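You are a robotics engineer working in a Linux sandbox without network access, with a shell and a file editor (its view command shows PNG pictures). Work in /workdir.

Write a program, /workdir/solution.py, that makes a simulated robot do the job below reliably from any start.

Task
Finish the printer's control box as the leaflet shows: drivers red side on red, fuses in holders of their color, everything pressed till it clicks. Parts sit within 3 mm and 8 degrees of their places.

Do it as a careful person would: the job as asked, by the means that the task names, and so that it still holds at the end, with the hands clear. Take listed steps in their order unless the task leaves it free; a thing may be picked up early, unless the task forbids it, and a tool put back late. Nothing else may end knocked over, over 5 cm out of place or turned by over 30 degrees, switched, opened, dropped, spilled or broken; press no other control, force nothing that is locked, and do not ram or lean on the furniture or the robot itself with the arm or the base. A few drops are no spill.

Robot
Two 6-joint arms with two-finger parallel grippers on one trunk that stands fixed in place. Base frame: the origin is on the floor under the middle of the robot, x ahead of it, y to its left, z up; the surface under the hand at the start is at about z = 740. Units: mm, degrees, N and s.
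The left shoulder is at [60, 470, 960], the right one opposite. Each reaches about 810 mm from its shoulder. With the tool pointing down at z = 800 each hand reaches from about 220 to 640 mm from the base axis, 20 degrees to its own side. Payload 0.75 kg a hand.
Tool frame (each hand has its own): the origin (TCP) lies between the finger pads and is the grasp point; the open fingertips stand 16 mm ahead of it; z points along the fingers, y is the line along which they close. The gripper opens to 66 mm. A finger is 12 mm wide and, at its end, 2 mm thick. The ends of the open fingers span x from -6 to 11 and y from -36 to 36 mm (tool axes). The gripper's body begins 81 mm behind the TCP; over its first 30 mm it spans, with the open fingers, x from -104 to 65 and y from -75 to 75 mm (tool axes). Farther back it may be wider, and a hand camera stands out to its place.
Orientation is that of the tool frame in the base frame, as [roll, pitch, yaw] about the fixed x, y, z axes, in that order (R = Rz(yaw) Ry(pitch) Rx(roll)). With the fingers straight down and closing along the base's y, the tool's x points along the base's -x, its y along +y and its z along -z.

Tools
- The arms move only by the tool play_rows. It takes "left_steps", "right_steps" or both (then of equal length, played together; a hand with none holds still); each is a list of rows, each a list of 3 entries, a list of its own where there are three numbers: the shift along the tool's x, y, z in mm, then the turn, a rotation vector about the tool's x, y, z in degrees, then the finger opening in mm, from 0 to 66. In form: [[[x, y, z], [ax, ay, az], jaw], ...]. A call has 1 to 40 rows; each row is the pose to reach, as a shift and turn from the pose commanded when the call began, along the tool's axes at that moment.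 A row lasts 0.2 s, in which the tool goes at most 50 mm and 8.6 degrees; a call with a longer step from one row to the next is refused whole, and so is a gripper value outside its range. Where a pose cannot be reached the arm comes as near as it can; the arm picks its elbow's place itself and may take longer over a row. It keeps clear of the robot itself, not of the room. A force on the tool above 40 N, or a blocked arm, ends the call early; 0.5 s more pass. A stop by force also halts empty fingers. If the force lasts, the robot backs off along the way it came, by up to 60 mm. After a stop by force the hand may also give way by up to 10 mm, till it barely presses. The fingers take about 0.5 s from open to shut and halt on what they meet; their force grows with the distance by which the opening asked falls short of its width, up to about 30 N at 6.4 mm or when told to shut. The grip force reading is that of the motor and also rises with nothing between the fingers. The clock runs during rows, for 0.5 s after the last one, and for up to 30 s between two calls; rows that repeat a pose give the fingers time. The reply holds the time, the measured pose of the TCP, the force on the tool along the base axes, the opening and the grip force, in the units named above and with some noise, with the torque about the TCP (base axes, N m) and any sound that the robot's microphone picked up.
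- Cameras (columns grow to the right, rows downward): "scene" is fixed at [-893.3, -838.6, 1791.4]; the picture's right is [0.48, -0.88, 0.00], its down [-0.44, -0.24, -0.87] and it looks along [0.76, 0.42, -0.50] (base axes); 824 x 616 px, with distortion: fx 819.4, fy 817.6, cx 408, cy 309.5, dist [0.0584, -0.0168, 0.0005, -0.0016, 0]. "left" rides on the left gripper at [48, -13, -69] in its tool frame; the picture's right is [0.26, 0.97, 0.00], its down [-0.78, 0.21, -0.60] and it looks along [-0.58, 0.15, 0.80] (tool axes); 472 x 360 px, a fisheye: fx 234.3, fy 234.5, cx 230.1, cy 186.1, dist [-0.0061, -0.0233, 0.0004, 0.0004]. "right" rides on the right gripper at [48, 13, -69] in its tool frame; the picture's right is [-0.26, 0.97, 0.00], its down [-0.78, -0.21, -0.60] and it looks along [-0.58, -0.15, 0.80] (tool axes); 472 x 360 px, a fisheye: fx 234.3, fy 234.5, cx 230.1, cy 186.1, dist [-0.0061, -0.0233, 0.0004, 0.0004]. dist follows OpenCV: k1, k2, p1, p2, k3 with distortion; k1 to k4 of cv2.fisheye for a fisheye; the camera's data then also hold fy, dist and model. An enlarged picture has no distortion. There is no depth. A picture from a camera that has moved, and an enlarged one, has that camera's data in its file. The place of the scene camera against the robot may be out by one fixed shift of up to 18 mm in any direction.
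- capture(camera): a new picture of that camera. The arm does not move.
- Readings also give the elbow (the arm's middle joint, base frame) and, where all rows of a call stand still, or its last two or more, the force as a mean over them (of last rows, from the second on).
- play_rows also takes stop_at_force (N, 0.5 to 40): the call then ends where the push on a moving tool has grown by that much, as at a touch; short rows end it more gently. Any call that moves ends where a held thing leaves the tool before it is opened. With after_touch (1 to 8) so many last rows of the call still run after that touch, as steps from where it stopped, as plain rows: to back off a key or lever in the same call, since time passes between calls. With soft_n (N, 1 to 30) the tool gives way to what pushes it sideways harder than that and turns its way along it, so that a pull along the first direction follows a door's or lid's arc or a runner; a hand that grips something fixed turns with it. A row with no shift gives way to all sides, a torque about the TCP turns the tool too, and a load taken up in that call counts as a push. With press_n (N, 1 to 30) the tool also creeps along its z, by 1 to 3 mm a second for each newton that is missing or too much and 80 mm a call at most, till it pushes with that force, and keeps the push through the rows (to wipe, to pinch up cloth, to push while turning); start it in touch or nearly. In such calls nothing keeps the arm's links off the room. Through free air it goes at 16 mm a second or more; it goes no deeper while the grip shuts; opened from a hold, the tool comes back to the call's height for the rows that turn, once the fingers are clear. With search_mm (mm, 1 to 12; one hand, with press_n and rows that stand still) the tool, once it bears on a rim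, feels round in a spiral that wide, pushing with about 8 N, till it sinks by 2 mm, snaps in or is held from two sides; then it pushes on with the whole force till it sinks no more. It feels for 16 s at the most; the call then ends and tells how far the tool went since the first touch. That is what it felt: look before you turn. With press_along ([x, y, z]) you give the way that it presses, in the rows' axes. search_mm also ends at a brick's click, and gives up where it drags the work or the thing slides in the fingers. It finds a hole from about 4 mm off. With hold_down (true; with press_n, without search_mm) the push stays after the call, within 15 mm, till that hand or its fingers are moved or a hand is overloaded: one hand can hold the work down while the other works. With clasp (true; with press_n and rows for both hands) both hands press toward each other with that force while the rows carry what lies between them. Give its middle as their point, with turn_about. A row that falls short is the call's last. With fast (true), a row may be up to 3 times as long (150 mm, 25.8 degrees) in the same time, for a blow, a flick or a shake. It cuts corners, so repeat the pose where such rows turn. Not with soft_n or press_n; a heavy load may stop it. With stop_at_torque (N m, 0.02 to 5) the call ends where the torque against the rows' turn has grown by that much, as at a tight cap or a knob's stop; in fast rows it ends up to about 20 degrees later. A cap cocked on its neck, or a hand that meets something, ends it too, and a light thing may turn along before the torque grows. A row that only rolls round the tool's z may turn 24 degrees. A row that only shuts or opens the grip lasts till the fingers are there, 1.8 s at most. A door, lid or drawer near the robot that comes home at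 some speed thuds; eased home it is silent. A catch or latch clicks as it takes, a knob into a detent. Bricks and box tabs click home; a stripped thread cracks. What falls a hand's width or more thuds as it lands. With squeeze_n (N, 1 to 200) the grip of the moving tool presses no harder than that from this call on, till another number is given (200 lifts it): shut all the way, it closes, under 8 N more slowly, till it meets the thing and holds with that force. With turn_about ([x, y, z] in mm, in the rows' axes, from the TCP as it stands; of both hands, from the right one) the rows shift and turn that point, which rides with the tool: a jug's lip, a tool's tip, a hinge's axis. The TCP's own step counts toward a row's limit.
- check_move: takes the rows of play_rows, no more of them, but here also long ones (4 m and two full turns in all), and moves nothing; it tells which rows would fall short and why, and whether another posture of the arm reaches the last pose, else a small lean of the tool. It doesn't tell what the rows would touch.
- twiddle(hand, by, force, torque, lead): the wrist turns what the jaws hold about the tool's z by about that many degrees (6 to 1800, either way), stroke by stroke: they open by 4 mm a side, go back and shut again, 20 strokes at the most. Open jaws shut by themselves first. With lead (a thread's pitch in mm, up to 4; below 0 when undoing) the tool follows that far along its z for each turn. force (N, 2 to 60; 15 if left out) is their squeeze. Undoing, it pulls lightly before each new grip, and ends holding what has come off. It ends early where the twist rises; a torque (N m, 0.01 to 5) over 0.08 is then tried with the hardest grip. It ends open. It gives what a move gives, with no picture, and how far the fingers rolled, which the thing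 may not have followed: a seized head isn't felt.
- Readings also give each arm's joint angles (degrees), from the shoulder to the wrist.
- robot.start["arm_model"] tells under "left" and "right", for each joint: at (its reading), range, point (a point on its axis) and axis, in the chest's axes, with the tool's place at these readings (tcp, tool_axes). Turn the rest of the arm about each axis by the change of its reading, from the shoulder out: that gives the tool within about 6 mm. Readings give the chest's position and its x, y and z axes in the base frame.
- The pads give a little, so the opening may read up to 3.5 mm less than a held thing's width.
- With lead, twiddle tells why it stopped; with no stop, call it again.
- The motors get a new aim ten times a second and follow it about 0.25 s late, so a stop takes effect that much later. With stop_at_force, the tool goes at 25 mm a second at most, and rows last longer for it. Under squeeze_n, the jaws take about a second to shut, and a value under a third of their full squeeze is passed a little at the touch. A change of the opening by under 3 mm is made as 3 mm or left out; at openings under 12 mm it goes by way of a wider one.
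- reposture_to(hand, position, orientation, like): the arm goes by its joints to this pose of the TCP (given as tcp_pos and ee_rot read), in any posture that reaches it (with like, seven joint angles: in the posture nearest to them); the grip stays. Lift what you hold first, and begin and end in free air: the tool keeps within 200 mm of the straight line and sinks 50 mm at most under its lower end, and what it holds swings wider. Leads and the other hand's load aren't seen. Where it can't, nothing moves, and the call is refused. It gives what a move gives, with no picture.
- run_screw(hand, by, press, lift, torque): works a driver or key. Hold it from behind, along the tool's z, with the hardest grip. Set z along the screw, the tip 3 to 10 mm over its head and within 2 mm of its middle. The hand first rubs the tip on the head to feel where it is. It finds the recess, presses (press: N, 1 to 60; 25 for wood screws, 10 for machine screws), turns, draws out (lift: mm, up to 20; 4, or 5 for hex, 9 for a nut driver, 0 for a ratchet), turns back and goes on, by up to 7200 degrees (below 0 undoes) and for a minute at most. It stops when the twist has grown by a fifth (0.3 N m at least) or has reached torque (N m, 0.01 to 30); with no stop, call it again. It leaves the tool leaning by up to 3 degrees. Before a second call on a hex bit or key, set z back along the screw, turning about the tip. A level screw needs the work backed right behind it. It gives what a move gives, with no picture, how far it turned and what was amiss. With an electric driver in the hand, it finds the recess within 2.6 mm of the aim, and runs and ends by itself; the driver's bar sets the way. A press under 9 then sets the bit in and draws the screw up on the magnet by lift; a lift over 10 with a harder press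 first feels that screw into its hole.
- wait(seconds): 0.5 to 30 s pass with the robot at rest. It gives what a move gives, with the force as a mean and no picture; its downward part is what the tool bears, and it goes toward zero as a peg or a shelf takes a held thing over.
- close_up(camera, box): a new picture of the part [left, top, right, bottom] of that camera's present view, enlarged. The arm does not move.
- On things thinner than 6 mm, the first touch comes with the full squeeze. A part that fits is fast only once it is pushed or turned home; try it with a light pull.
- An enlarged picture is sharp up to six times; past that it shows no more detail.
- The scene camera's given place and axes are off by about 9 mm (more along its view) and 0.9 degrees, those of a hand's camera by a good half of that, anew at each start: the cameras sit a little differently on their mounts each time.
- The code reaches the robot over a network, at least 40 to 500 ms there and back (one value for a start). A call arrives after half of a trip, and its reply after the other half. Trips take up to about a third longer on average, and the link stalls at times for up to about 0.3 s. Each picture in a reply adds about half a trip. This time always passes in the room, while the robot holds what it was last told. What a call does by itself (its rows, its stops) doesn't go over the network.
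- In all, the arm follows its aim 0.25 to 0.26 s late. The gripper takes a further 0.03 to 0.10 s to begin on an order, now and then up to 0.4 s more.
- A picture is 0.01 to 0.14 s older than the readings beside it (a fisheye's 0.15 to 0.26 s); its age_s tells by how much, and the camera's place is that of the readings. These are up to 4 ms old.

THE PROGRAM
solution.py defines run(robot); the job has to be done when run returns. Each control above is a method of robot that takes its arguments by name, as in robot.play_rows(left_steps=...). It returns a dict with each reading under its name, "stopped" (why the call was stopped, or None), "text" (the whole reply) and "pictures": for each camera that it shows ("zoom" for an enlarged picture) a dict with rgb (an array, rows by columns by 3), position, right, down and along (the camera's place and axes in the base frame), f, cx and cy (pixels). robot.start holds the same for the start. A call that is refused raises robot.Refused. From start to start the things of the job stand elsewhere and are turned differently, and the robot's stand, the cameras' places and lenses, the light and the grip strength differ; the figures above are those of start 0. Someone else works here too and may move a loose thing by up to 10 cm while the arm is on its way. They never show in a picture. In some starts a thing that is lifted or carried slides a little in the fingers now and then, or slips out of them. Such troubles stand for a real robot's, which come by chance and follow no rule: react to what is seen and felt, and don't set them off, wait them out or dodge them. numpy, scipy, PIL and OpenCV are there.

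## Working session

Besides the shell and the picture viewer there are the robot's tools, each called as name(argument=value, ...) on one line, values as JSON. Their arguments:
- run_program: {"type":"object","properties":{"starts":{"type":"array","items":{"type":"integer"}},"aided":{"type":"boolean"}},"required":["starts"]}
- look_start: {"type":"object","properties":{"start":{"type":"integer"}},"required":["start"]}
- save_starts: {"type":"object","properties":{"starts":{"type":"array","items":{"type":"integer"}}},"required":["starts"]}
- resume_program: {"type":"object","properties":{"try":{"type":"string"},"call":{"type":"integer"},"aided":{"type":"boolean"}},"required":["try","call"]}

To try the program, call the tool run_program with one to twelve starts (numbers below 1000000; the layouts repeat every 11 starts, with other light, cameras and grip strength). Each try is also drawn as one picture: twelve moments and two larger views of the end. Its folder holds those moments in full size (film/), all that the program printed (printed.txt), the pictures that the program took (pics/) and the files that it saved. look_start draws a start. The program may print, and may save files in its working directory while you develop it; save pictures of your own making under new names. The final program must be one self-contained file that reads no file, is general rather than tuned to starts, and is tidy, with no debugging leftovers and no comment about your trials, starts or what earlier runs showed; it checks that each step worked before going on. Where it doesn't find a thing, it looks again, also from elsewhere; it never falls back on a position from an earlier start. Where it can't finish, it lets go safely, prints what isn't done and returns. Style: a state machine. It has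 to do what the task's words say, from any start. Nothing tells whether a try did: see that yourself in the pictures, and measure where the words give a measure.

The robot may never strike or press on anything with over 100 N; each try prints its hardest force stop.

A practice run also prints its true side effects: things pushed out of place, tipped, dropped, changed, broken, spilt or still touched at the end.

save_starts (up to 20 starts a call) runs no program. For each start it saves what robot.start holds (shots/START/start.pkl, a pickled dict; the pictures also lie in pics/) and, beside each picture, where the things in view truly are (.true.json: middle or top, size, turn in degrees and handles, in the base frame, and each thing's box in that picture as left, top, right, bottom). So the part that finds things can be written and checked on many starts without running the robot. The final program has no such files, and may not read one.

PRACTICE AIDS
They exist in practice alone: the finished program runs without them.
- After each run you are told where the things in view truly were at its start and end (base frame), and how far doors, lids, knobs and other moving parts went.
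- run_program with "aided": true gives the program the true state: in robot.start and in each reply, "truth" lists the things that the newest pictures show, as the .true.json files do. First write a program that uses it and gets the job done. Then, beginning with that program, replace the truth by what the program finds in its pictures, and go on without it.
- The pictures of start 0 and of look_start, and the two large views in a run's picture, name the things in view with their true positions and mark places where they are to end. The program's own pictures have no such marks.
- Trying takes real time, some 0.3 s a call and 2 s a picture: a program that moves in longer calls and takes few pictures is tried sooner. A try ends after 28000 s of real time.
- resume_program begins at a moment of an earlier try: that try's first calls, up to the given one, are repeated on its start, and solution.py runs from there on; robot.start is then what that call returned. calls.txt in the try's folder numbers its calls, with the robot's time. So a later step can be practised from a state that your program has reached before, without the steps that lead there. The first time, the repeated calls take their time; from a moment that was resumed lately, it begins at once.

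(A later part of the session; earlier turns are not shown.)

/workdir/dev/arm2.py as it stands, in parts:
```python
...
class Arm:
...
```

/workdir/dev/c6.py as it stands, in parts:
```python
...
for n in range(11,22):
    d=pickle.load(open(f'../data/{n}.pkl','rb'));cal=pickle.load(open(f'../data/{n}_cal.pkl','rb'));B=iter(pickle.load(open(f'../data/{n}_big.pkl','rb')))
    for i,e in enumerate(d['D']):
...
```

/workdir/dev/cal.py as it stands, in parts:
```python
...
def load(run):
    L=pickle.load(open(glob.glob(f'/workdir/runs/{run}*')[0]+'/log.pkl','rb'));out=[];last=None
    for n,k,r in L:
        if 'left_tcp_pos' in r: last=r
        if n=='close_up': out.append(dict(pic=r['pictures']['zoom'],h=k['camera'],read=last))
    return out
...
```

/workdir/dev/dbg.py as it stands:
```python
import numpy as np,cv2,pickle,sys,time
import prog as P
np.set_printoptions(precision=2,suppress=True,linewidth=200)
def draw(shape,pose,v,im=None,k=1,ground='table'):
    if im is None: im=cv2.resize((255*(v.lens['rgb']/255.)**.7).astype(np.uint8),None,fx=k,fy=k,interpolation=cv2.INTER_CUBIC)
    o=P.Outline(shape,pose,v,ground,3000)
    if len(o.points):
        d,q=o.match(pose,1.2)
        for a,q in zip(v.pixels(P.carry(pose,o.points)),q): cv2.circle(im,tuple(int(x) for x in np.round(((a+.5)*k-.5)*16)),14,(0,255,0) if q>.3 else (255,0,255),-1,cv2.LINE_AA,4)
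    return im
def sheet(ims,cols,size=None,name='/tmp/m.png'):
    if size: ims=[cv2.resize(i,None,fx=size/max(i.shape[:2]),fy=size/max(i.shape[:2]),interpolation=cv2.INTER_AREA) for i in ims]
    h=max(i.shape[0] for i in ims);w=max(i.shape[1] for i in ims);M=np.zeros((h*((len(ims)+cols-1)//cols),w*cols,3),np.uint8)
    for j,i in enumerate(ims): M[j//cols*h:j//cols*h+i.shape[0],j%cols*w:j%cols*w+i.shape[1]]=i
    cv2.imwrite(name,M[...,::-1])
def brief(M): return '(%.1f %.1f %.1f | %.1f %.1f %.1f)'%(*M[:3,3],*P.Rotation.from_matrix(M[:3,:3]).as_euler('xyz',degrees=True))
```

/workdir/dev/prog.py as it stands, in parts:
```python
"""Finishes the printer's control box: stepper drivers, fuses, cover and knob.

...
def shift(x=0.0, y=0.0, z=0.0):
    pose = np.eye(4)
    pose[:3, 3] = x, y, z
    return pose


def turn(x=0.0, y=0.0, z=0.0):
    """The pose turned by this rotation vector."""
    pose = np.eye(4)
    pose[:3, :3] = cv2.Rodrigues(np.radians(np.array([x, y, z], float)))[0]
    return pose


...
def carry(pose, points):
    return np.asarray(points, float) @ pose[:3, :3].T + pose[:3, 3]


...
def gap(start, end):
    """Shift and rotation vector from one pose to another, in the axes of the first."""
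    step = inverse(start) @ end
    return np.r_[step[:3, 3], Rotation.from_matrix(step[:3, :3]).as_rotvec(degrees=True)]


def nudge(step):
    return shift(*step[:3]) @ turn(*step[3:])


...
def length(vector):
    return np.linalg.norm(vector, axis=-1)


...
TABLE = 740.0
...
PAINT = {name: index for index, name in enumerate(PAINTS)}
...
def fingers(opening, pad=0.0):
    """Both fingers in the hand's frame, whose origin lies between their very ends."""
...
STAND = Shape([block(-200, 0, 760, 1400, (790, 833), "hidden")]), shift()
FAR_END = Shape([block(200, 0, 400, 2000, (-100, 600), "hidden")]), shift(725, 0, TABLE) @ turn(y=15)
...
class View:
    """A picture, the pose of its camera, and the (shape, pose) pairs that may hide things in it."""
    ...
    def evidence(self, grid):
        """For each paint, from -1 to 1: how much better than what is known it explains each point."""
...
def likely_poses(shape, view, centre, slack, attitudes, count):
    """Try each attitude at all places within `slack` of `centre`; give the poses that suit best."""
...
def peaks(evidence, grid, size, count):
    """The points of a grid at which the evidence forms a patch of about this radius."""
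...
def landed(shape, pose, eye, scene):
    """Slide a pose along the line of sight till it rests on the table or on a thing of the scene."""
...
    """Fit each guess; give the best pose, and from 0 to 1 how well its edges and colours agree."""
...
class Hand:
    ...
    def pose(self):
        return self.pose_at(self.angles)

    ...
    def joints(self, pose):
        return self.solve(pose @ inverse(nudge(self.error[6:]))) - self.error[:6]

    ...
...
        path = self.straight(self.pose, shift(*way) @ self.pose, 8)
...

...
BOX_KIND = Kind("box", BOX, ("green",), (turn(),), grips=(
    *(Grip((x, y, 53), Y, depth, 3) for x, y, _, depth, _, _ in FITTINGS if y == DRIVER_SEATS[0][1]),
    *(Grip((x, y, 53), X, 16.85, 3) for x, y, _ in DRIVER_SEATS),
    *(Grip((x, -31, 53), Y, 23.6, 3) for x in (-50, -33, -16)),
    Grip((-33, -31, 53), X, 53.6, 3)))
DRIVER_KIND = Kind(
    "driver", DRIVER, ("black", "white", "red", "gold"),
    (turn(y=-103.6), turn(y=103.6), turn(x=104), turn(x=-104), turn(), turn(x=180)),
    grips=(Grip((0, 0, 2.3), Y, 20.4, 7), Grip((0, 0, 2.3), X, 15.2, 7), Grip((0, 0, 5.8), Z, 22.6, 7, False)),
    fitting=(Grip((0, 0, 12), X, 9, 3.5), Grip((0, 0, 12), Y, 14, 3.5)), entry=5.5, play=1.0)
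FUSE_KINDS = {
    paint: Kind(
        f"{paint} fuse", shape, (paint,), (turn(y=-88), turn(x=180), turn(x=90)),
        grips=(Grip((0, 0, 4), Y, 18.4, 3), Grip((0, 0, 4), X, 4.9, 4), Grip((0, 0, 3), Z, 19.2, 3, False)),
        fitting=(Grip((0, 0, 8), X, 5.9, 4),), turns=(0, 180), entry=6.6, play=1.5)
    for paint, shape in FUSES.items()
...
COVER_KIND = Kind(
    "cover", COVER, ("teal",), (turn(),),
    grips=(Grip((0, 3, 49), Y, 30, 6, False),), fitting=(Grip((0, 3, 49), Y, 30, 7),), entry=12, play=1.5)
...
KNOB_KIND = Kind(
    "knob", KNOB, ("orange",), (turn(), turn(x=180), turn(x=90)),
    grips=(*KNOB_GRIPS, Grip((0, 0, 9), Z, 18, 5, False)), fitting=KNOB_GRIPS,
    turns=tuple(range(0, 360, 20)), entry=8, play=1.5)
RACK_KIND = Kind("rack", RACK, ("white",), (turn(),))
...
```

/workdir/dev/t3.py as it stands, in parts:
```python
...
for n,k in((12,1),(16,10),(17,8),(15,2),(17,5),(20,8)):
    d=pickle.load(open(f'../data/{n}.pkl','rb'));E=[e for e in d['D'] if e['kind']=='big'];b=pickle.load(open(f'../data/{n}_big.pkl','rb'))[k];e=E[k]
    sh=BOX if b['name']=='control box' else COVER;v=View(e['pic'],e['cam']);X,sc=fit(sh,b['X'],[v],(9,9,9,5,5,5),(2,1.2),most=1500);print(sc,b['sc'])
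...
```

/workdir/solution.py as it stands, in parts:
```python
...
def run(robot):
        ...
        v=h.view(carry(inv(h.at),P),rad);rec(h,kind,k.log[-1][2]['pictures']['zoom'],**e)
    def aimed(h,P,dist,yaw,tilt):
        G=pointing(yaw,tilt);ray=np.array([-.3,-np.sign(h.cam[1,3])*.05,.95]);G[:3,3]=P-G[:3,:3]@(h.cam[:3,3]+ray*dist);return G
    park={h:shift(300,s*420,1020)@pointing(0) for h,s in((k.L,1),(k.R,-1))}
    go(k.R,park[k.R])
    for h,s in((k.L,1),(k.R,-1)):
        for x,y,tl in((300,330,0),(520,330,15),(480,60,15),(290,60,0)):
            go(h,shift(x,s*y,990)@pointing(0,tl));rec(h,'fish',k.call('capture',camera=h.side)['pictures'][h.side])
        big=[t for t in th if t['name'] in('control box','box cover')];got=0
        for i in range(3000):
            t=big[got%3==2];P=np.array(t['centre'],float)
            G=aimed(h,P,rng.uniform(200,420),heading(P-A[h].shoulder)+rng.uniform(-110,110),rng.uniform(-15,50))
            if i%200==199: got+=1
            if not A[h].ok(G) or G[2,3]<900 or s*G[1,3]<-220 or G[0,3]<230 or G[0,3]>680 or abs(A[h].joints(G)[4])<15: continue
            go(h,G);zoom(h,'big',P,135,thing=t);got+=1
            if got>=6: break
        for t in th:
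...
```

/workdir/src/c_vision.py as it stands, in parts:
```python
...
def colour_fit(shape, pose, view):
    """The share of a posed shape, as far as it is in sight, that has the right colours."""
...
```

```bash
        def more(grasp):
            hull = np.vstack([hand.hull(backed(grasp.pose, back), grasp.opening) for back in (0, 8, 20, STANDOFF)])
            cost = crowding(hull, scene, 0.5, 4) + hand.strain(backed(grasp.pose, STANDOFF)) / 2
            cost += crowding(hull[hull[:, 3] > 3], scene + [TABLE_TOP], 6, 20)
            if use == "pass" and np.isfinite(cost):
                cost += min((way[0] for way in self.passing(hand, thing, grasp.hold)), default=np.inf)
            if use == "fit" and np.isfinite(cost):
                cost += self.seating(thing, grasp.hold)[0]
            return cost

        return cheapest(options, more)

    def next_grasp(self, things):
        """How to go on with one of these parts: fit it, hand it over, or else bring it nearer."""
        ways = [(0, self.fitter, "fit"), (1, self.helper, "pass"), *((9, hand, "move") for hand in self.hands)]
        least, best = np.inf, None
        for (extra, hand, use), thing in itertools.product(ways, things):
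            if use == "move" and hand is self.taker(thing) and not beyond_reach(hand, thing.middle):
                extra += 10
            if extra < least:
                cost, grasp = self.grasp(hand, thing, use)
                if cost + extra < least:
                    least, best = cost + extra, grasp
        return best

    def taker(self, thing):
        """The hand that has to pick a part up as it lies."""
        return self.fitter if thing.pose[2, 2] > 0.9 else self.helper

    # Carrying

    def seating(self, thing, hold):
        """The best turn of a held part on the present step's seat, as (cost, pose on the box)."""
        box, seat = self.bench.box, self.bench.steps[0][1]
        options = []
        for yaw in thing.kind.turns:
            pose = box.pose @ seat @ turn(z=yaw) @ inverse(hold)
            options.append((self.fitter.strain(pose) + self.fitter.strain(shift(z=60) @ pose), seat @ turn(z=yaw)))
        return min(options, key=lambda option: option[0])

    def meeting(self, hand):
        """Where to hand a part over, low above the bare table: (giver's pose, grip, its pose on the part)."""
        ways = self.passing(hand, hand.load, hand.hold)
        ways = [(cost + self.seating(hand.load, inverse(pose))[0], grip, pose) for cost, grip, pose in ways]
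        scene, options = self.bench.obstacles() + [TABLE_TOP], []
        bounds = np.transpose([(240, 540), (-260, 260), (45, 190), (-70, 70), (15, 100), (-20, 20), (0, 2)])
        for x, y, height, yaw, tilt, lean, flip in self.random.uniform(*bounds, (2500, 7)):
            giver = shift(x, y, TABLE + height) @ pointing(heading((x, y) - hand.shoulder[:2]) + yaw, tilt)
            giver = giver @ turn(z=lean + 180 * int(flip))
            own = hand.strain(giver) + height / 40 + self.chance()
            for cost, grip, pose in ways if np.isfinite(own) else ():
                taker = giver @ hand.hold @ pose
                cost += own + self.fitter.strain(taker) + self.fitter.strain(backed(taker, STANDOFF + 20)) / 2
                options.append((cost, (giver, grip, pose)))

        def more(option):
            giver, taker = option[0], option[0] @ hand.hold @ option[2]
            hulls = [self.fitter.bulk(self.fitter.joints(backed(taker, back))) for back in (0, STANDOFF + 20)]
            hulls += [hand.bulk(hand.joints(giver)), hand.hull(backed(giver, STANDOFF))]
            below = np.array([[*giver[:2, 3], TABLE + 10, 0]])
            return crowding(np.vstack(hulls), scene, 12, 30) + crowding(below, self.bench.obstacles(), 15, 60)

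        return cheapest(options, more)[1]

    def spot(self, hand, lying, keep_free=()):
        """A hand pose that sets the load down, in the attitude `lying`, where it can be taken well."""
        thing = hand.load
        scene, options = self.bench.obstacles() + list(keep_free), []
        lying = placed(lying, (0, 0, 0)) @ shift(*-thing.shape.middle)
        lying = shift(z=TABLE - carry(lying, thing.shape.corners)[:, 2].min()) @ lying
        taker = self.taker(Thing(thing.kind, lying))
        for x, y, yaw in self.random.uniform((225, -520, 0), (620, 520, 360), (4000, 3)):
            pose = shift(x, y) @ turn(z=yaw) @ lying
            cost = beyond_reach(taker, pose[:3, 3]) / 12 + length(pose[:3, 3] - hand.pose[:3, 3]) / 400
            options.append((cost + hand.strain(pose @ inverse(hand.hold)), pose))

        def more(pose):
            hull = np.vstack([hand.hull(backed(pose @ inverse(hand.hold), back), hand.width + 14) for back in (0, 30)])
            under = np.c_[carry(pose, thing.shape.points)[:, :2], [(TABLE + 3, 0)] * len(thing.shape.points)]
            edge = max(215 - under[:, 0].min(), 0) / 5
            return crowding(hull, scene, 8, 22) + crowding(under, scene, 8, 40) + edge

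        pose = cheapest(options, more)[1]
        return None if pose is None else pose @ inverse(hand.hold)

    # Sliding the box

    def overreach(self, pose):
        """By how much the farthest seat of a box at this pose is beyond the fitter's easy reach."""
        return max(beyond_reach(self.fitter, (pose @ seat)[:3, 3]) for _, seat in self.bench.steps)

    def track(self, way):
        """The box at places all along a slide."""
        box = self.bench.box
        return [(box.shape, shift(*way * share) @ box.pose) for share in np.linspace(0, 1, 2 + int(length(way) / 25))]

    def in_the_way(self, way):
        track, box = self.track(way), self.bench.box
        blockers = []
        for thing in self.bench.things:
            hull = solid_hull(thing.shape, shift(z=20) @ thing.pose)
            if thing is not box and clearance(hull, track[1:]) < min(14, clearance(hull, track[:1]) - 2):
                blockers.append(thing)
        return blockers

    def slide(self):
        """Which way to slide the box: toward the fitter's shoulder, as the arm is weak to the side."""
        box, options = self.bench.box, []
        inward = unit((self.fitter.shoulder - box.middle) * (1, 1, 0))
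        for veer, distance in lattice(range(-24, 25, 8), range(20, 260, 10)):
            way = carry(turn(z=veer), inward) * distance
            cost = self.overreach(shift(*way) @ box.pose) / 8 + abs(veer) / 16 + distance / 100
            if carry(shift(*way) @ box.pose, BOX.corners)[:, 0].min() > 240:
                options.append((cost + self.chance(), way))

        def more(way):
            return sum({RACK_KIND: np.inf, COVER_KIND: 5}.get(thing.kind, 2) for thing in self.in_the_way(way))

        return cheapest(options, more)[1]


E
cat > src/g_job.py <<'E'
# ---------------------------------------------------------------------------------------------
# The job, as a state machine: each state is a method that does one step and names the next
# ---------------------------------------------------------------------------------------------

SEEN = 0.45         # the least agreement at which a model counts as found in a picture
LOOSE = (3, 3, 3, 5, 5, 5)
TROUBLES_A_STEP = 10
TABLE_GRID = lattice(np.arange(195, 740, 2.5), np.arange(-620, 620, 2.5), [0]).reshape(496, -1, 3)
LOOKOUTS = [(480, 60, 15), (290, 60, 0), (300, 330, 0), (520, 330, 15)]    # x, y to the arm's side, tilt


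class Job:
    def __init__(self, robot):
        self.link = Link(robot)
        self.hands = Hand(self.link, "left"), Hand(self.link, "right")
        self.bench = Bench()
        self.planner = Planner(self.bench, self.hands)
        self.calibrated = False
        self.clue = None        # where a thing was last seen that is now missed
        self.grasp = None       # the grasp under way
        self.slide = None       # by how much the box is to be slid
        self.seat = None        # where on the box the part in the fitter's hand belongs
        self.troubles = 0       # since the last step was done
        self.skipped = []

    def run(self):
        state = self.wake
        while state:
            state = self.advance(state)

    def advance(self, state):
        try:
            return state()
        except Trouble as trouble:
            print(f"{state.__name__}: {trouble}")
            self.troubles += 1
            self.planner.unrest = 0.1 + 0.4 * self.troubles
            if state == self.finish and self.troubles > 2 * TROUBLES_A_STEP + 3:
                return None
            return self.finish if state == self.finish or self.troubles > 2 * TROUBLES_A_STEP else self.recover

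    # Moving about

    def go(self, hand, goal, jaw=None):
        if goal is None:
            raise Trouble(f"no place for the {hand.side} hand")
        hand.jaw = hand.jaw if jaw is None else jaw
        hand.play(self.planner.route(hand, goal), rest=3)

    def park(self, hand):
        if length(hand.pose[:3, 3] - hand.home[:3, 3]) > 40:
            self.go(hand, hand.home, None if hand.load else 66)

    def go_alone(self, hand, goal, jaw=None):
        self.park(self.planner.other(hand))
        self.go(hand, goal, jaw)

    def close_on(self, hand, goal, grip):
        """Go in from a little way back and shut the fingers; they must meet what was expected."""
        hand.line_up(backed(goal, 20), goal[:3, 2], 0.8)
        hand.glide(goal, step=5, rest=2)
        if gap(hand.pose, goal)[2] > 1:
            hand.glide(goal, rest=2)
        hand.grip(0)
        if not 0.75 * grip.width - 1 < hand.width < 1.15 * grip.width + 2:
            raise Trouble(f"the {hand.side} hand closed to {hand.width:.1f} mm, not {grip.width:.1f} mm")

    def let_go(self, hand, spare=10):
        """Open the fingers a little and draw the hand back."""
        hand.load = None
        hand.grip(hand.width + spare)
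        hand.draw(-STANDOFF * hand.pose[:3, 2])

    # Looking

    def screens(self, hand, *without):
        return self.bench.scene(*without) + self.planner.other(hand).solids()

    def identify(self, view, kind, point, slack):
        """The best pose near a point for a thing of this kind at rest, and how well it agrees."""
        shape = self.bench.box_shape if kind is BOX_KIND else kind.shape
        below = self.bench.scene() if shape.radius < 40 else []
        guesses = likely_poses(shape, view, point, slack, kind.attitudes, 8 if shape.radius < 40 else 4)
        spread = LOOSE if self.calibrated else np.multiply(LOOSE, (4, 4, 4, 1, 1, 1))
        return recognise(shape, view, [landed(shape, guess, view.eye, below) for guess in guesses], spread)

    def scan(self, hand):
        """Take an overview, and a close look at each patch that has the colours of something missing."""
        overview = hand.overview(self.screens(hand))
        for kind in self.bench.missing() if self.calibrated else [BOX_KIND]:
            size, grid = kind.shape.radius, TABLE_GRID + (0, 0, TABLE + min(kind.shape.corners[:, 2].max(), 80) / 2)
            overview.screens = overview.screens[:1] + self.screens(hand)
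            evidence = overview.evidence(grid)[[PAINT[paint] for paint in kind.paints]].max(0)
            evidence *= length(grid - overview.eye) < 400 + 2 * size
            for point in peaks(evidence, grid, size, 5 if kind is DRIVER_KIND else 2):
                if kind in self.bench.missing():
                    view = hand.close_up(point, 1.3 * size + 12, self.screens(hand))
                    pose, score = self.identify(view, kind, point, 0.4 * size + 6)
                    if score > SEEN:
                        self.bench.things.append(Thing(kind, pose))

    def inspect(self, hand, thing, slack=10):
        """Measure anew where a thing on the table lies. Tells whether it is still there."""
        view = hand.close_up(thing.middle, thing.shape.radius + slack + 3, self.screens(hand, thing))
        pose, score = follow(thing.shape, thing.pose, view, slack)
        if score < SEEN + 0.1:
            self.bench.things.remove(thing)
            pose, score = max((pose, score), self.identify(view, thing.kind, thing.middle, slack), key=lambda s: s[1])
            self.bench.things.append(thing)
        if score < SEEN:
            self.bench.things.remove(thing)
            self.clue = thing.middle
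            raise Trouble(f"the {thing.kind.name} is not where it was")
        thing.pose = pose

    def measure_hold(self, hand):
        """See how the load sits in the fingers."""
        shape, pose = hand.load.shape, hand.pose @ hand.hold
        view = hand.close_up(carry(pose, shape.middle), shape.radius + 9, self.screens(hand))
        swings = [hand.pose @ turn(y=pitch) @ turn(z=yaw) @ hand.hold
                  for pitch in range(-40, 41, 10) for yaw in (0, -15, 15)]
        pose, score = follow(shape, pose, view, 7, swings if shape.radius < 40 else ())
        if score < SEEN - 0.1:
            raise Trouble(f"the {hand.load.kind.name} can't be made out in the {hand.side} hand")
        hand.hold = inverse(hand.pose) @ pose

    def measure_seating(self):
        """See with both cameras where the held part is. Gives its shift and turn from its seat."""
        fitter, helper, box = self.planner.fitter, self.planner.helper, self.bench.box
        part = fitter.load
        part.pose = fitter.pose @ fitter.hold
        centre = (part.pose[:3, 3] + (box.pose @ self.seat)[:3, 3]) / 2
        views = [hand.close_up(centre, max(48, 1.15 * part.shape.radius), self.screens(hand, box))
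                 for hand in (fitter, helper)]
        anchor, other = (part, box) if part.kind is COVER_KIND else (box, part)
        seen = [follow(anchor.shape, anchor.pose, view.behind(other.shape, other.pose), 8) for view in views]
        if min(score for _, score in seen) < SEEN - 0.1:
            raise Trouble(f"the {anchor.kind.name} can't be made out")
        anchor.pose = seen[0][0]
        views[1].move(anchor.pose @ inverse(seen[1][0]))
        views = [view.behind(anchor.shape, anchor.pose) for view in views]
        guesses = [other.pose] + [shift(*aside) @ other.pose for aside in 2.5 * np.r_[np.eye(3), -np.eye(3)]]
        other.pose, score = best_fit(other.shape, guesses, views, LOOSE, "any", other.pose, (12, 7, 4, 2, 1.2))
        if score < SEEN - 0.15:
            raise Trouble(f"the {other.kind.name} can't be made out")
        fitter.hold = inverse(fitter.pose) @ part.pose
        miss = gap(box.pose @ self.seat, part.pose)
        if part.kind is KNOB_KIND:
            miss[5] = 0
        return miss

    # States

    def wake(self):
        """Find out where the cameras sit on the hands."""
        for hand in self.hands:
            hand.settle()
        for hand in self.hands:
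            for pose in self.lookouts(hand)[::-1]:
                self.go_alone(hand, pose, 66)
                if hand.calibrate_camera():
                    break
        return self.search

    def lookouts(self, hand):
        return [shift(x, y * hand.outward, TABLE + 250) @ pointing(0, tilt) for x, y, tilt in LOOKOUTS]

    def search(self):
        """Look for what is missing: where it was last, then all over the table, then from other sides."""
        def round_about(point, spread):
            targets = point + lattice((-spread, spread), (-spread, spread), [0])
            for hand in sorted(self.hands, key=lambda hand: length(point - hand.shoulder)):
                yield hand, self.planner.vantage(hand, targets, (220, 320), (-5, 35))

        def places():
            if self.clue is not None:
                yield from round_about(np.r_[self.clue[:2], TABLE + 30], 50)
            yield from ((hand, pose) for hand in self.hands[::-1] for pose in self.lookouts(hand))
            for point in lattice((620, 420, 270), (0, -230, 230, -450, 450), [TABLE]):
                yield from itertools.islice(round_about(point, 60), 1)

        for hand, pose in places():
            if pose is not None:
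                self.go_alone(hand, pose, 66)
                self.scan(hand)
            if self.bench.box and not self.calibrated:
                return self.calibrate
            if set(self.bench.missing()) <= {RACK_KIND}:
                break
        self.clue = None
        if not self.bench.box or not self.bench.all(self.bench.steps[0][0]):
            self.troubles += 3
            raise Trouble(f"not found: {', '.join(kind.name for kind in self.bench.missing())}")
        return self.choose

    def calibrate(self):
        """Look at the box from several sides with each hand, and learn from that how the arms err."""
        box, sightings = self.bench.box, []
        for hand in self.hands[::-1]:
            def sameness(pose):
                apart = [length(hand.joints(pose) - q) for one, q, _ in sightings if one is hand]
                return -min(apart + [110]) / 20

            for _ in range(4):
                targets = carry(box.pose, lattice((-70, 70), (-45, 45), [60]))
                self.go_alone(hand, self.planner.vantage(hand, targets, (240, 400), (-10, 45), sameness), 66)
                view = hand.close_up(box.middle, box.shape.radius + 30, self.screens(hand, box))
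                pose, score = follow(box.shape, box.pose, view, 45)
                if score > SEEN:
                    sightings.append((hand, hand.angles, inverse(hand.pose) @ pose))
        if min(sum(one is hand for one, _, _ in sightings) for hand in self.hands) >= 3:
            box.pose, disagreement = calibrate_arms(self.hands, sightings)
            self.calibrated = disagreement < 6
        if not self.calibrated:
            self.bench.things.clear()
            raise Trouble("the sightings of the box don't agree")
        return self.search

    def choose(self):
        """Decide what to take hold of next."""
        bench, planner = self.bench, self.planner
        if not bench.steps or (self.skipped and bench.steps[0][0] is COVER_KIND):
            return self.finish
        kind = bench.steps[0][0]
        if self.troubles > TROUBLES_A_STEP:
            self.skipped.append(bench.steps.pop(0))
            self.troubles = 0
            return self.finish if kind is COVER_KIND else self.choose
        if not bench.box or not bench.all(kind):
            return self.search
        planner.assign_roles() if len(bench.steps) == len(STEPS) and self.grasp is None else None
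        self.slide = planner.slide() if planner.overreach(bench.box.pose) > 30 else None
        if self.slide is None:
            self.grasp = planner.next_grasp(bench.all(kind))
        elif blockers := planner.in_the_way(self.slide):
            options = [planner.grasp(hand, thing, "move") for hand in self.hands for thing in blockers]
            self.grasp = min(options, key=lambda option: option[0])[1]
        else:
            self.grasp = planner.grasp(planner.fitter, bench.box, "pull", self.leverage)[1]
        if self.grasp is None:
            self.clue = bench.all(kind)[0].middle
            bench.things.remove(bench.all(kind)[0])
            raise Trouble(f"no way to get at the {kind.name}")
        return self.pick

    def leverage(self, grasp):
        """A handle that is off the line through the box's middle would twist the box."""
        if grasp.use != "pull":
            return 0
        return abs(np.cross(grasp.pose[:3, 3] - grasp.thing.middle, unit(self.slide))[2]) / 6

    def pick(self):
        """Look at the thing from close by, and grip it."""
        hand, thing, use = self.grasp.hand, self.grasp.thing, self.grasp.use

        def detour(grasp):
            way = gap(hand.pose, backed(grasp.pose, STANDOFF))
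            return min(length(way[:3]) / 10 + length(way[3:]) / 8, 4) + self.leverage(grasp)

        self.go_alone(hand, backed(self.grasp.pose, STANDOFF), self.grasp.opening)
        self.inspect(hand, thing)
        self.grasp = grasp = self.planner.grasp(hand, thing, use, detour)[1] or self.grasp
        if not np.allclose(grasp.thing.pose[:3, 3], (grasp.pose @ grasp.hold)[:3, 3], atol=8):
            raise Trouble(f"the {thing.kind.name} can't be gripped as it lies")
        if detour(grasp) - self.leverage(grasp) >= 4:
            self.go(hand, backed(grasp.pose, STANDOFF), grasp.opening)
        hand.jaw = grasp.opening
        self.close_on(hand, grasp.pose, grasp.grip)
        hold = inverse(hand.pose) @ grasp.pose @ grasp.hold
        hand.hold = shift(y=-carry(hold, grasp.grip.centre)[1]) @ hold
        if use == "pull":
            return self.pull
        self.bench.things.remove(thing)
        hand.load, hand.held_width = thing, hand.width
        hand.draw(35 * UP)
        self.measure_hold(hand)
        return {"fit": self.offer, "pass": self.hand_over, "move": self.set_down}[use]

    def pull(self):
        """Slide the box over the table."""
        hand, box = self.planner.fitter, self.bench.box
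        hand.draw(self.slide, force=12)
        hand.relax()
        box.pose = hand.pose @ hand.hold
        self.let_go(hand, self.grasp.opening - hand.width)
        self.inspect(hand, box, 25)
        return self.choose

    def set_down(self):
        """Put the load on a free spot, from where it can be taken well."""
        hand = next(hand for hand in self.hands if hand.load)
        thing = hand.load
        lying = thing.pose if hand is self.grasp.hand else turn() if thing.shape.radius > 40 else thing.kind.rests[0]
        lying = min((hand.pose @ hand.hold, lying), key=lambda pose: pose is not lying)
        goal = self.planner.spot(hand, lying, self.planner.track(self.slide) if self.slide is not None else ())
        self.go_alone(hand, None if goal is None else shift(z=25) @ goal)
        hand.draw(UP * (TABLE - 2 - carry(hand.pose @ hand.hold, thing.shape.corners)[:, 2].min()))
        thing.pose = hand.pose @ hand.hold
        self.bench.things.append(thing)
        self.let_go(hand)
        return self.choose

    def hand_over(self):
        """The helper holds the part out, and the fitter takes it by its top."""
        fitter, helper = self.planner.fitter, self.planner.helper
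        part, meeting = helper.load, self.planner.meeting(helper)
        if meeting is None:
            raise Trouble(f"the {part.kind.name} can't be handed over as it is held")
        giver, grip, on_part = meeting
        self.go_alone(helper, giver)
        self.go(fitter, backed(helper.pose @ helper.hold @ on_part, STANDOFF), grip.width + 9)
        pose = helper.pose @ helper.hold
        view = fitter.close_up(carry(pose, part.shape.middle), part.shape.radius + 14, self.screens(fitter))
        pose, score = follow(part.shape, pose, view, 10)
        if score < SEEN - 0.1:
            raise Trouble(f"the fitter can't make out the {part.kind.name}")
        self.close_on(fitter, pose @ on_part, grip)
        hold = inverse(fitter.pose) @ pose
        fitter.load, fitter.held_width = part, fitter.width
        fitter.hold = shift(y=-carry(hold, grip.centre)[1]) @ hold
        self.let_go(helper)
        self.measure_hold(fitter)
        return self.offer

    def offer(self):
        """Bring the part over its seat, and the helper's camera beside it."""
        planner, box = self.planner, self.bench.box
        fitter, helper, part = planner.fitter, planner.helper, planner.fitter.load
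        cost, self.seat = planner.seating(part, fitter.hold)
        if not np.isfinite(cost):
            raise Trouble(f"the {part.kind.name} can't reach its seat as it is held")
        seated = box.pose @ self.seat
        low = fitter.joints(shift(z=part.kind.entry) @ seated @ inverse(fitter.hold))
        high = shift(z=SHAFT_TOP + 18 - self.seat[2, 3]) @ seated @ inverse(fitter.hold)
        foot = carry(shift(z=4) @ seated, part.shape.points[part.shape.points[:, 2] < 4])
        own_sight = unit(seated[:3, 3] - carry(fitter.pose_at(low), fitter.camera[:3, 3]))

        def dislike(pose):
            sight = seated[:3, 3] - carry(pose, helper.camera[:3, 3])
            return length(sight) / 80 + 4 * abs(unit(sight) @ own_sight) + 5 * abs(unit(sight)[2] + 0.55)

        self.park(helper)
        self.go(fitter, high)
        nearest = 110 + 1.3 * part.shape.radius
        screens = fitter.solids() + fitter.solids(low)
        self.go(helper, planner.vantage(helper, foot, (nearest, 400), (20, 60), dislike, screens), 66)
        self.inspect(helper, box, 12) if part.kind is not COVER_KIND else None
        return self.align

    def align(self):
        """Line the part up just above its seat, then lower it in."""
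        fitter, box = self.planner.fitter, self.bench.box
        kind = fitter.load.kind
        height = SHAFT_TOP + 6 - self.seat[2, 3] - 38 if kind is COVER_KIND else kind.entry
        for attempt in range(7):
            if attempt or kind is COVER_KIND:
                miss = self.measure_seating()
                off = length(miss[:2]) + np.radians(abs(miss[5])) * min(fitter.load.shape.radius, 60) * 0.7
                if off < 0.55 * kind.play and length(miss[3:5]) < 2 and miss[2] < height + 7:
                    fitter.glide(shift(z=-miss[2] - 1) @ fitter.pose, step=2, rest=2)
                    return self.press
            goal = box.pose @ shift(z=height + (3 if attempt else 12)) @ self.seat @ inverse(fitter.hold)
            fitter.line_up(goal, -UP, 0.4 * kind.play if attempt else 2)
        raise Trouble(f"the {kind.name} can't be lined up")

    def press(self):
        """If the part has found its way in, press harder and harder till it clicks."""
        fitter = self.planner.fitter
        kind = fitter.load.kind
        miss = self.measure_seating()
        if length(miss[:2]) > kind.play + 0.5:
            raise Trouble(f"the {kind.name} has missed its seat")
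        self.link.sounds.clear()
        touching = fitter.aim
        for force in (6, 12, 18, 24, 30):
            fitter.play([touching + fitter.give(-force * UP)], rest=3)
            if self.link.sounds:
                break
        fitter.relax()
        miss = self.measure_seating()
        if miss[2] > 1.2:
            raise Trouble(f"the {kind.name} stays {miss[2]:.1f} mm above its seat")
        return self.release

    def release(self):
        """Let go of the fitted part, which from now on belongs to the box."""
        fitter, box = self.planner.fitter, self.bench.box
        box.shape = self.bench.box_shape = box.shape.joined(fitter.load.shape, self.seat)
        self.bench.steps.pop(0)
        self.troubles, self.planner.unrest = 0, 0.1
        self.let_go(fitter, 7)
        return self.choose

    def recover(self):
        """After a trouble: see what the hands still hold, get them clear, and go on from there."""
        self.link.call("wait", seconds=1.0)
        for hand in self.hands:
            if hand.slipped:
                self.clue, hand.load = hand.pose[:3, 3], None
        for hand in self.hands:
            if hand.load is None and hand.jaw == 0:
                self.let_go(hand)
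            elif hand.pose[2, 3] < TABLE + 130:
                hand.draw(30 * UP)
            hand.settle()
        if any(hand.load for hand in self.hands):
            return self.set_down
        return self.search if self.clue is not None or not self.calibrated else self.choose

    def finish(self):
        """Take the hands away, and tell what is left undone."""
        for hand in self.hands:
            self.park(hand)
        undone = [kind.name for kind, _ in self.skipped + self.bench.steps]
        print(f"Not fitted: {', '.join(undone)}." if undone else "The control box is finished.")


def run(robot):
    Job(robot).run()
E
python3 - <<'E'
def sub(f,a,b,n=1):
    s=open(f).read(); assert s.count(a)>=1,(f,a); open(f,'w').write(s.replace(a,b) if n==0 else s.replace(a,b,n))
sub('src/a_geometry.py','import functools','import copy\nimport functools')
sub('src/a_geometry.py','from dataclasses','from collections import Counter\nfrom dataclasses')
sub('src/a_geometry.py','from scipy.spatial.distance import cdist\n','')
sub('src/e_bench.py','''list(STEPS)
''','''list(STEPS)
        self.box_shape = BOX    # with the parts that are fitted
''')
f='src/c_vision.py'
sub(f,'''    def pixels(self''','''    def move(self, change):
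        """Correct the place of the camera, and of its own fingers, which are the first screen."""
        self.camera = change @ self.camera
        self.screens = [(shape, change @ pose) for shape, pose in self.screens[:1]] + self.screens[1:]

    def behind(self, shape, pose):
        """The same view with one more screen."""
        view = copy.copy(self)
        view.screens = self.screens + [(shape, pose)]
        return view

    def pixels(self''')
sub(f,'def recognise(shape, view, guesses, spread):','def recognise(shape, view, guesses, spread, slack=np.inf):')
sub(f,'max(shape.radius / 12 / pixel, 2)','max(min(shape.radius / 12, slack / 4) / pixel, 2)')
s=open(f).read().rstrip('\n')+'''


def follow(shape, pose, view, slack, attitudes=()):
    """Find a thing again that is within `slack` of a pose, and turned as it was or as in `attitudes`."""
    guesses = likely_poses(shape, view, carry(pose, shape.middle), slack, [pose, *attitudes], 5)
    return recognise(shape, view, [pose] + guesses, (slack / 2,) * 3 + (5,) * 3, slack)


'''
open(f,'w').write(s)
f='src/d_arm.py'
sub(f,'''    def back_off(self, way):
        """Go straight by this vector, the joints' friction being taken up first."""
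        path = self.straight(self.pose, shift(*way) @ self.pose, 8)
        sense = np.tanh((path[0] - self.angles) / 0.1)
        self.play([q + sense * FRICTION + SAG for q in path], rest=2)''','''    def draw(self, way, force=0.0):
        """Go straight by this vector, with a lead for the joints' friction and for a force against it."""
        path = self.straight(self.pose, shift(*way) @ self.pose, 8)
        lead = np.tanh((path[0] - self.angles) / 0.1) * FRICTION + SAG + self.give(force * unit(way))
        self.play([q + lead for q in path], rest=2)''')
E
./build.sh; cd dev; python3 -c "import prog"
```

```text
(no output)
```

```bash
cd /workdir
cat > dev/t4.py <<'E'
from dbg import *
from prog import *
import arm2
K={'control box':BOX_KIND,'box cover':COVER_KIND,'stepper driver':DRIVER_KIND,'red fuse':FUSE_KINDS['red'],'yellow fuse':FUSE_KINDS['yellow'],'menu knob':KNOB_KIND,'fuse rack':RACK_KIND}
L=pickle.load(open('../data/layouts.pkl','rb'))
for n in map(int,sys.argv[1:]):
    d=pickle.load(open(f'../data/{n}.pkl','rb'));cal=pickle.load(open(f'../data/{n}_cal.pkl','rb'));T=[]
    for t in L[n%11]:
        if t['name'] in K and not any(length(np.subtract(t['centre'],u['centre']))<5 for u in T): T.append(t)
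    hits={i:[] for i in range(len(T))};false=Counter();t0=time.time()
    big=[(K[t['name']].shape,shift(*t['centre'][:2],740)@turn(z=t['yaw'])) for t in T if 'box' in t['name'] or 'rack' in t['name']]
    for e in d['D']:
        if e['kind']!='fish': continue
        a=arm2.Arm(e['side']);x=cal[e['side']];H=a.pose(a.joints(e['at'],e['q']*a.sg)+x[:6])@nudge(x[6:])
        for kind in K.values():
            v=View(e['pic'],H@e['cam'],[(fingers(66,.8),H),STAND,FAR_END]+(big if kind.shape.radius<40 else [b for b in big[:] if b[0] is not kind.shape and kind is RACK_KIND]))
            size,grid=kind.shape.radius,TABLE_GRID+(0,0,TABLE+min(kind.shape.corners[:,2].max(),80)/2)
            ev=v.evidence(grid)[[PAINT[p] for p in kind.paints]].max(0)*(length(grid-v.eye)<400+2*size)
            for r,p in enumerate(peaks(ev,grid,size,5 if kind is DRIVER_KIND else 2)):
                m=[(length(p[:2]-t['centre'][:2]),i) for i,t in enumerate(T) if K[t['name']] is kind]
                if m and min(m)[0]<.6*size+10: hits[min(m)[1]].append(round(min(m)[0]))
                else: false[kind.name]+=1
    print(n,' '.join(K[T[i]['name']].name[:3]+str(h).replace(' ','') for i,h in hits.items()),dict(false),'%.0fs'%(time.time()-t0))
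E
cd dev; export OMP_NUM_THREADS=1; (python3 t4.py 11 12 13 14 15 16 > /tmp/o1 &  python3 t4.py 17 18 19 20 21 > /tmp/o2; wait); cat /tmp/o1 /tmp/o2
```

```text
11 box[47,42,33] dri[4,3,3] dri[5,3] dri[7,4,6] dri[3,9,2] red[2,4,2] yel[3,4,5] cov[76,44,4,10] kno[7,6] rac[17,25] {'driver': 22, 'rack': 6, 'red fuse': 4, 'yellow fuse': 2, 'cover': 1} 9s
12 box[43,37,12,71,13] dri[1,2] dri[2,2,2] dri[] dri[2,1,2,13] red[1,8,3] yel[6,5,0] cov[23,53,7,26,44] kno[2,2,2,1] rac[17] {'box': 1, 'driver': 27, 'red fuse': 4, 'rack': 6} 9s
13 box[8,24,5,37] dri[2,2,4] dri[5,4,3] dri[4,2,1] dri[3,3,2] red[3,9] yel[4,1] cov[32,12,5] kno[0,4] rac[14] {'box': 2, 'driver': 21, 'yellow fuse': 1, 'rack': 11, 'knob': 1, 'red fuse': 3} 9s
14 box[11,70,22,4,21] dri[5,7,1,9] dri[2,2] dri[6,2,2] dri[0] red[3,3] yel[4,3,5] cov[70,36,13,8] kno[2,2,2] rac[20] {'driver': 26, 'rack': 9, 'cover': 1, 'red fuse': 3} 9s
15 box[43,20,48,64,18,45] dri[3] dri[3,3] dri[2,2,2] dri[0,3,4] red[5,2,4] yel[4,8] cov[19,65,19,17,37] kno[1,6,8,2] rac[20,25] {'box': 1, 'cover': 1, 'driver': 26, 'rack': 6, 'yellow fuse': 1, 'red fuse': 5} 10s
16 box[14,3,50,19,58] dri[4] dri[3] dri[3] dri[4,2,6] red[7,10] yel[5,5] cov[28,71,25,11,19] kno[0,10,0] rac[18] {'driver': 25, 'rack': 8, 'red fuse': 2, 'yellow fuse': 2, 'box': 2} 10s
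17 box[53,21,29,66,8] dri[9,3,1] dri[1,4] dri[1,3,1] dri[1,2,1] red[4,4] yel[3,0,6] cov[59,51,58] kno[1,5,4] rac[17] {'box': 3, 'driver': 26, 'rack': 11, 'red fuse': 4, 'cover': 1} 9s
18 box[30,42,70,43] dri[2,5,9,12] dri[4,4] dri[2,4] dri[1] red[] yel[4,3] cov[47,31,44,79] kno[6,9,7] rac[] {'driver': 27, 'rack': 6, 'red fuse': 5, 'yellow fuse': 2, 'knob': 2, 'cover': 1} 9s
19 box[59,7,36,64,9,38] dri[5,15] dri[2,4,5] dri[10,6,3] dri[2,5,2] red[5,12] yel[6,13,4] cov[59,51,23,13,3] kno[8,3] rac[15,20] {'driver': 21, 'rack': 7, 'red fuse': 3, 'yellow fuse': 1} 9s
20 box[13,59,24,15,57] dri[5,2,2] dri[1,2,5] dri[4,3,8] dri[2,3] red[2] yel[1,2,2] cov[60,50,21,30] kno[3,3,0] rac[15] {'box': 1, 'driver': 24, 'rack': 9, 'red fuse': 3, 'cover': 1} 9s
21 box[55,56,60] dri[2,5] dri[2,4,4] dri[1,3,1] dri[4,1,8,1] red[6,0,5,3] yel[7,3,7,5] cov[39,9,13] kno[2,1,7] {'driver': 25, 'rack': 9, 'yellow fuse': 1, 'red fuse': 4, 'cover': 1} 9s
```

```bash
cd /workdir && cat > dev/t5.py <<'E'
from dbg import *
from prog import *
import arm2
rng=np.random.default_rng(0);bad=[]
for n in map(int,sys.argv[2:]):
    d=pickle.load(open(f'../data/{n}.pkl','rb'));B=pickle.load(open(f'../data/{n}_big.pkl','rb'));o=[];t0=time.time()
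    for e,b in zip([e for e in d['D'] if e['kind']=='big'],B):
        kind=BOX_KIND if b['name']=='control box' else COVER_KIND;sh=kind.shape;H=e['at']
        v=View(e['pic'],H@e['cam'],[(fingers(66,2.5),H)]);W=H@b['X']
        p=carry(b['W'],sh.middle)+[*rng.uniform(-20,20,2),0]
        G=likely_poses(sh,v,p,.4*sh.radius+6,kind.attitudes,4)
        X,sc=recognise(sh,v,[landed(sh,g,v.eye,[]) for g in G],(12,12,12,5,5,5))
        g=gap(W,X);ok=length(g[:3])<5 and length(g[3:])<2
        fl=recognise(sh,v,[X@turn(z=180)],(12,12,12,5,5,5))[1]
        o.append('%s%.2f/%.2f%s'%(kind.name[0],sc,fl,'' if ok else '!(%.0f,%.0f)'%(length(g[:3]),length(g[3:]))))
        if not ok: bad.append(draw(sh,X,v))
    print(n,*o,'%.0fs'%(time.time()-t0))
if bad: sheet(bad,5,300,f'/tmp/m{sys.argv[1]}.png')
E
cd dev; export OMP_NUM_THREADS=1; (python3 t5.py 0 11 12 13 14 15 16 > /tmp/o1 &  python3 t5.py 1 17 18 19 20 21 > /tmp/o2; wait); cat /tmp/o1 /tmp/o2
```

```text
11 b0.30/0.10 b0.38/0.16 b0.43/0.20 b0.44/0.22 b0.46/0.22 b0.44/0.28!(5,5) b0.36/0.21!(8,2) c0.72/0.61 b0.47/0.27 b0.54/0.29 c0.63/0.50!(8,8) 3s
12 b0.72/0.48 b0.57/0.41 c0.74/0.63 b0.72/0.48 b0.68/0.44 c0.73/0.61 b0.75/0.48 b0.57/0.32 c0.85/0.71 b0.62/0.36 b0.65/0.40 c0.84/0.74 3s
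13 b0.37/0.26!(37,1) b0.68/0.42 b0.66/0.43 b0.71/0.44 c0.71/0.64 b0.72/0.45 b0.68/0.45 b0.72/0.46 b0.68/0.46 b0.58/0.39 b0.69/0.41 b0.67/0.37 c0.85/0.70 b0.69/0.42 b0.61/0.35 c0.77/0.67 b0.67/0.42 b0.66/0.38 c0.78/0.61 b0.74/0.48 b0.67/0.40 c0.80/0.71 7s
14 b0.57/0.35 b0.58/0.35 b0.26/0.17!(35,5) b0.60/0.32 c0.70/0.61 b0.74/0.47 b0.53/0.26 c0.72/0.56 b0.77/0.50 b0.77/0.50 c0.81/0.68 4s
15 b0.49/0.25 b0.57/0.34 c0.80/0.73 b0.77/0.49 b0.62/0.35 c0.78/0.67 b0.66/0.40 b0.67/0.39 c0.81/0.65 b0.66/0.34 b0.53/0.26 c0.83/0.70 4s
16 b0.41/0.23 b0.63/0.41 c0.78/0.66 b0.62/0.36 b0.64/0.39 c0.82/0.70 b0.64/0.40 b0.47/0.27 c0.76/0.67 b0.54/0.29 b0.45/0.22 c0.77/0.68 b0.63/0.36 b0.56/0.29 c0.83/0.73 b0.70/0.41 b0.71/0.40 c0.70/0.82!(0,180) b0.47/0.20 b0.62/0.36 c0.82/0.69 b0.64/0.37 b0.64/0.41 c0.85/0.73 7s
17 b0.63/0.38 b0.75/0.46 c0.77/0.67 b0.66/0.43 b0.72/0.47 c0.79/0.69 b0.73/0.47 b0.71/0.45 c0.81/0.69 b0.73/0.47 b0.72/0.46 c0.81/0.69 3s
18 b0.67/0.37 b0.65/0.36 c0.80/0.68 b0.66/0.37 b0.55/0.29 c0.79/0.68 b0.59/0.29 b0.71/0.44 c0.66/0.59!(14,3) b0.69/0.44 b0.56/0.32 c0.80/0.68 b0.29/0.20!(30,5) b0.14/0.14!(252,106) c0.81/0.67 b0.50/0.26 b0.46/0.23 c0.78/0.67 b0.31/0.23!(22,5) b0.22/0.19!(69,7) c0.80/0.68 b0.51/0.26 b0.41/0.18 b0.40/0.17 7s
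19 b0.64/0.38 b0.67/0.42 c0.78/0.67 b0.71/0.46 b0.65/0.42 c0.78/0.70 b0.58/0.33 b0.67/0.41 c0.62/0.58!(21,2) b0.52/0.26 b0.63/0.37 c0.72/0.55!(19,9) 4s
20 b0.36/0.24!(11,3) b0.60/0.33 c0.72/0.67 b0.64/0.39 b0.61/0.34 b0.60/0.32 b0.69/0.47!(1,3) b0.54/0.30 c0.79/0.67 b0.63/0.37 b0.69/0.44 c0.83/0.68 4s
21 b0.61/0.37 b0.38/0.22 b0.59/0.36 b0.57/0.35 b0.24/0.19!(28,7) b0.67/0.39 b0.58/0.31 c0.82/0.67 b0.70/0.42 b0.61/0.34 c0.83/0.69 3s
```

```bash
cd /workdir && python3 - <<'E'
s=open('dev/t5.py').read()
s=s.replace("        g=gap(W,X);","        X,sc=recognise(sh,v,[X@shift(x)@turn(z=a) for x in (0,-14,14) for a in (0,180)],(12,12,12,5,5,5));cf=colour_fit(sh,X,v)\n        g=gap(W,X);").replace("        fl=recognise(sh,v,[X@turn(z=180)],(12,12,12,5,5,5))[1]\n","").replace("sc,fl,","2*sc-cf,cf,").replace("if not ok: bad","if not ok or sc<.4: bad")
open('dev/t5.py','w').write(s)
E
cd dev; export OMP_NUM_THREADS=1; (python3 t5.py 0 11 13 14 16 > /tmp/o1 &  python3 t5.py 1 18 19 20 21 > /tmp/o2; wait); cat /tmp/o1 /tmp/o2; python3 -c "
import cv2,numpy as np
a,b=cv2.imread('/tmp/m0.png'),cv2.imread('/tmp/m1.png');cv2.imwrite('/tmp/m.png',np.vstack([a[:300],b[:600]]))"
```

```text
11 b0.56/0.05 b0.51/0.25 b0.56/0.31 b0.50/0.37 b0.52/0.39 b0.41/0.47!(5,5) b0.56/0.31 c0.62/0.83 b0.54/0.40 b0.59/0.49 c0.56/0.71!(8,8) 6s
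13 b0.58/0.47 b0.70/0.66 b0.62/0.71 b0.68/0.73 c0.66/0.77 b0.68/0.77 b0.62/0.74 b0.68/0.76 b0.56/0.73 b0.57/0.56 b0.67/0.70 b0.71/0.64 c0.85/0.85 b0.68/0.70 b0.69/0.52 c0.72/0.82 b0.64/0.70 b0.68/0.63 c0.86/0.70 b0.73/0.75 b0.69/0.64 c0.75/0.85 11s
14 b0.58/0.57 b0.66/0.51 b0.49/0.23 b0.62/0.59 c0.69/0.72 b0.76/0.72 b0.74/0.31!(5,1) c0.82/0.61 b0.75/0.78 b0.76/0.78 c0.88/0.74 5s
16 b0.56/0.25 b0.54/0.64 c0.78/0.77 b0.63/0.61 b0.61/0.68 c0.78/0.87 b0.64/0.64 b0.58/0.37 c0.70/0.83 b0.61/0.48 b0.64/0.27 c0.71/0.83 b0.71/0.53 b0.70/0.42 c0.80/0.85 b0.74/0.65 b0.73/0.68 c0.81/0.84 b0.65/0.29 b0.66/0.57 c0.55/0.81!(3,5) b0.71/0.58 b0.69/0.63 c0.84/0.86 12s
18 b0.68/0.66 b0.67/0.63 c0.73/0.86 b0.66/0.65 b0.62/0.48 c0.73/0.84 b0.72/0.46 b0.71/0.70 c0.73/0.86 b0.67/0.71 b0.60/0.51 c0.72/0.87 b0.63/0.29 b0.23/0.12!(87,179) c0.75/0.87 b0.55/0.46 b0.56/0.37 c0.69/0.88 b0.56/0.45 b0.22/0.15!(68,24) c0.71/0.89 b0.59/0.42 b0.61/0.21 b0.61/0.21 12s
19 b0.66/0.60 b0.66/0.68 c0.73/0.83 b0.69/0.73 b0.67/0.63 c0.75/0.81 b0.66/0.50 b0.64/0.69 c0.69/0.79 b0.62/0.42 b0.66/0.60 c0.79/0.65!(19,9) 6s
20 b0.61/0.47 b0.68/0.52 c0.68/0.77 b0.65/0.62 b0.69/0.53 b0.68/0.52 b0.59/0.74 b0.65/0.44 c0.72/0.86 b0.67/0.59 b0.68/0.71 c0.78/0.89 6s
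21 b0.62/0.61 b0.53/0.25 b0.62/0.56 b0.62/0.51 b0.20/0.31!(99,159) b0.65/0.69 b0.65/0.52 c0.83/0.82 b0.67/0.72 b0.69/0.55 c0.78/0.88 5s
```

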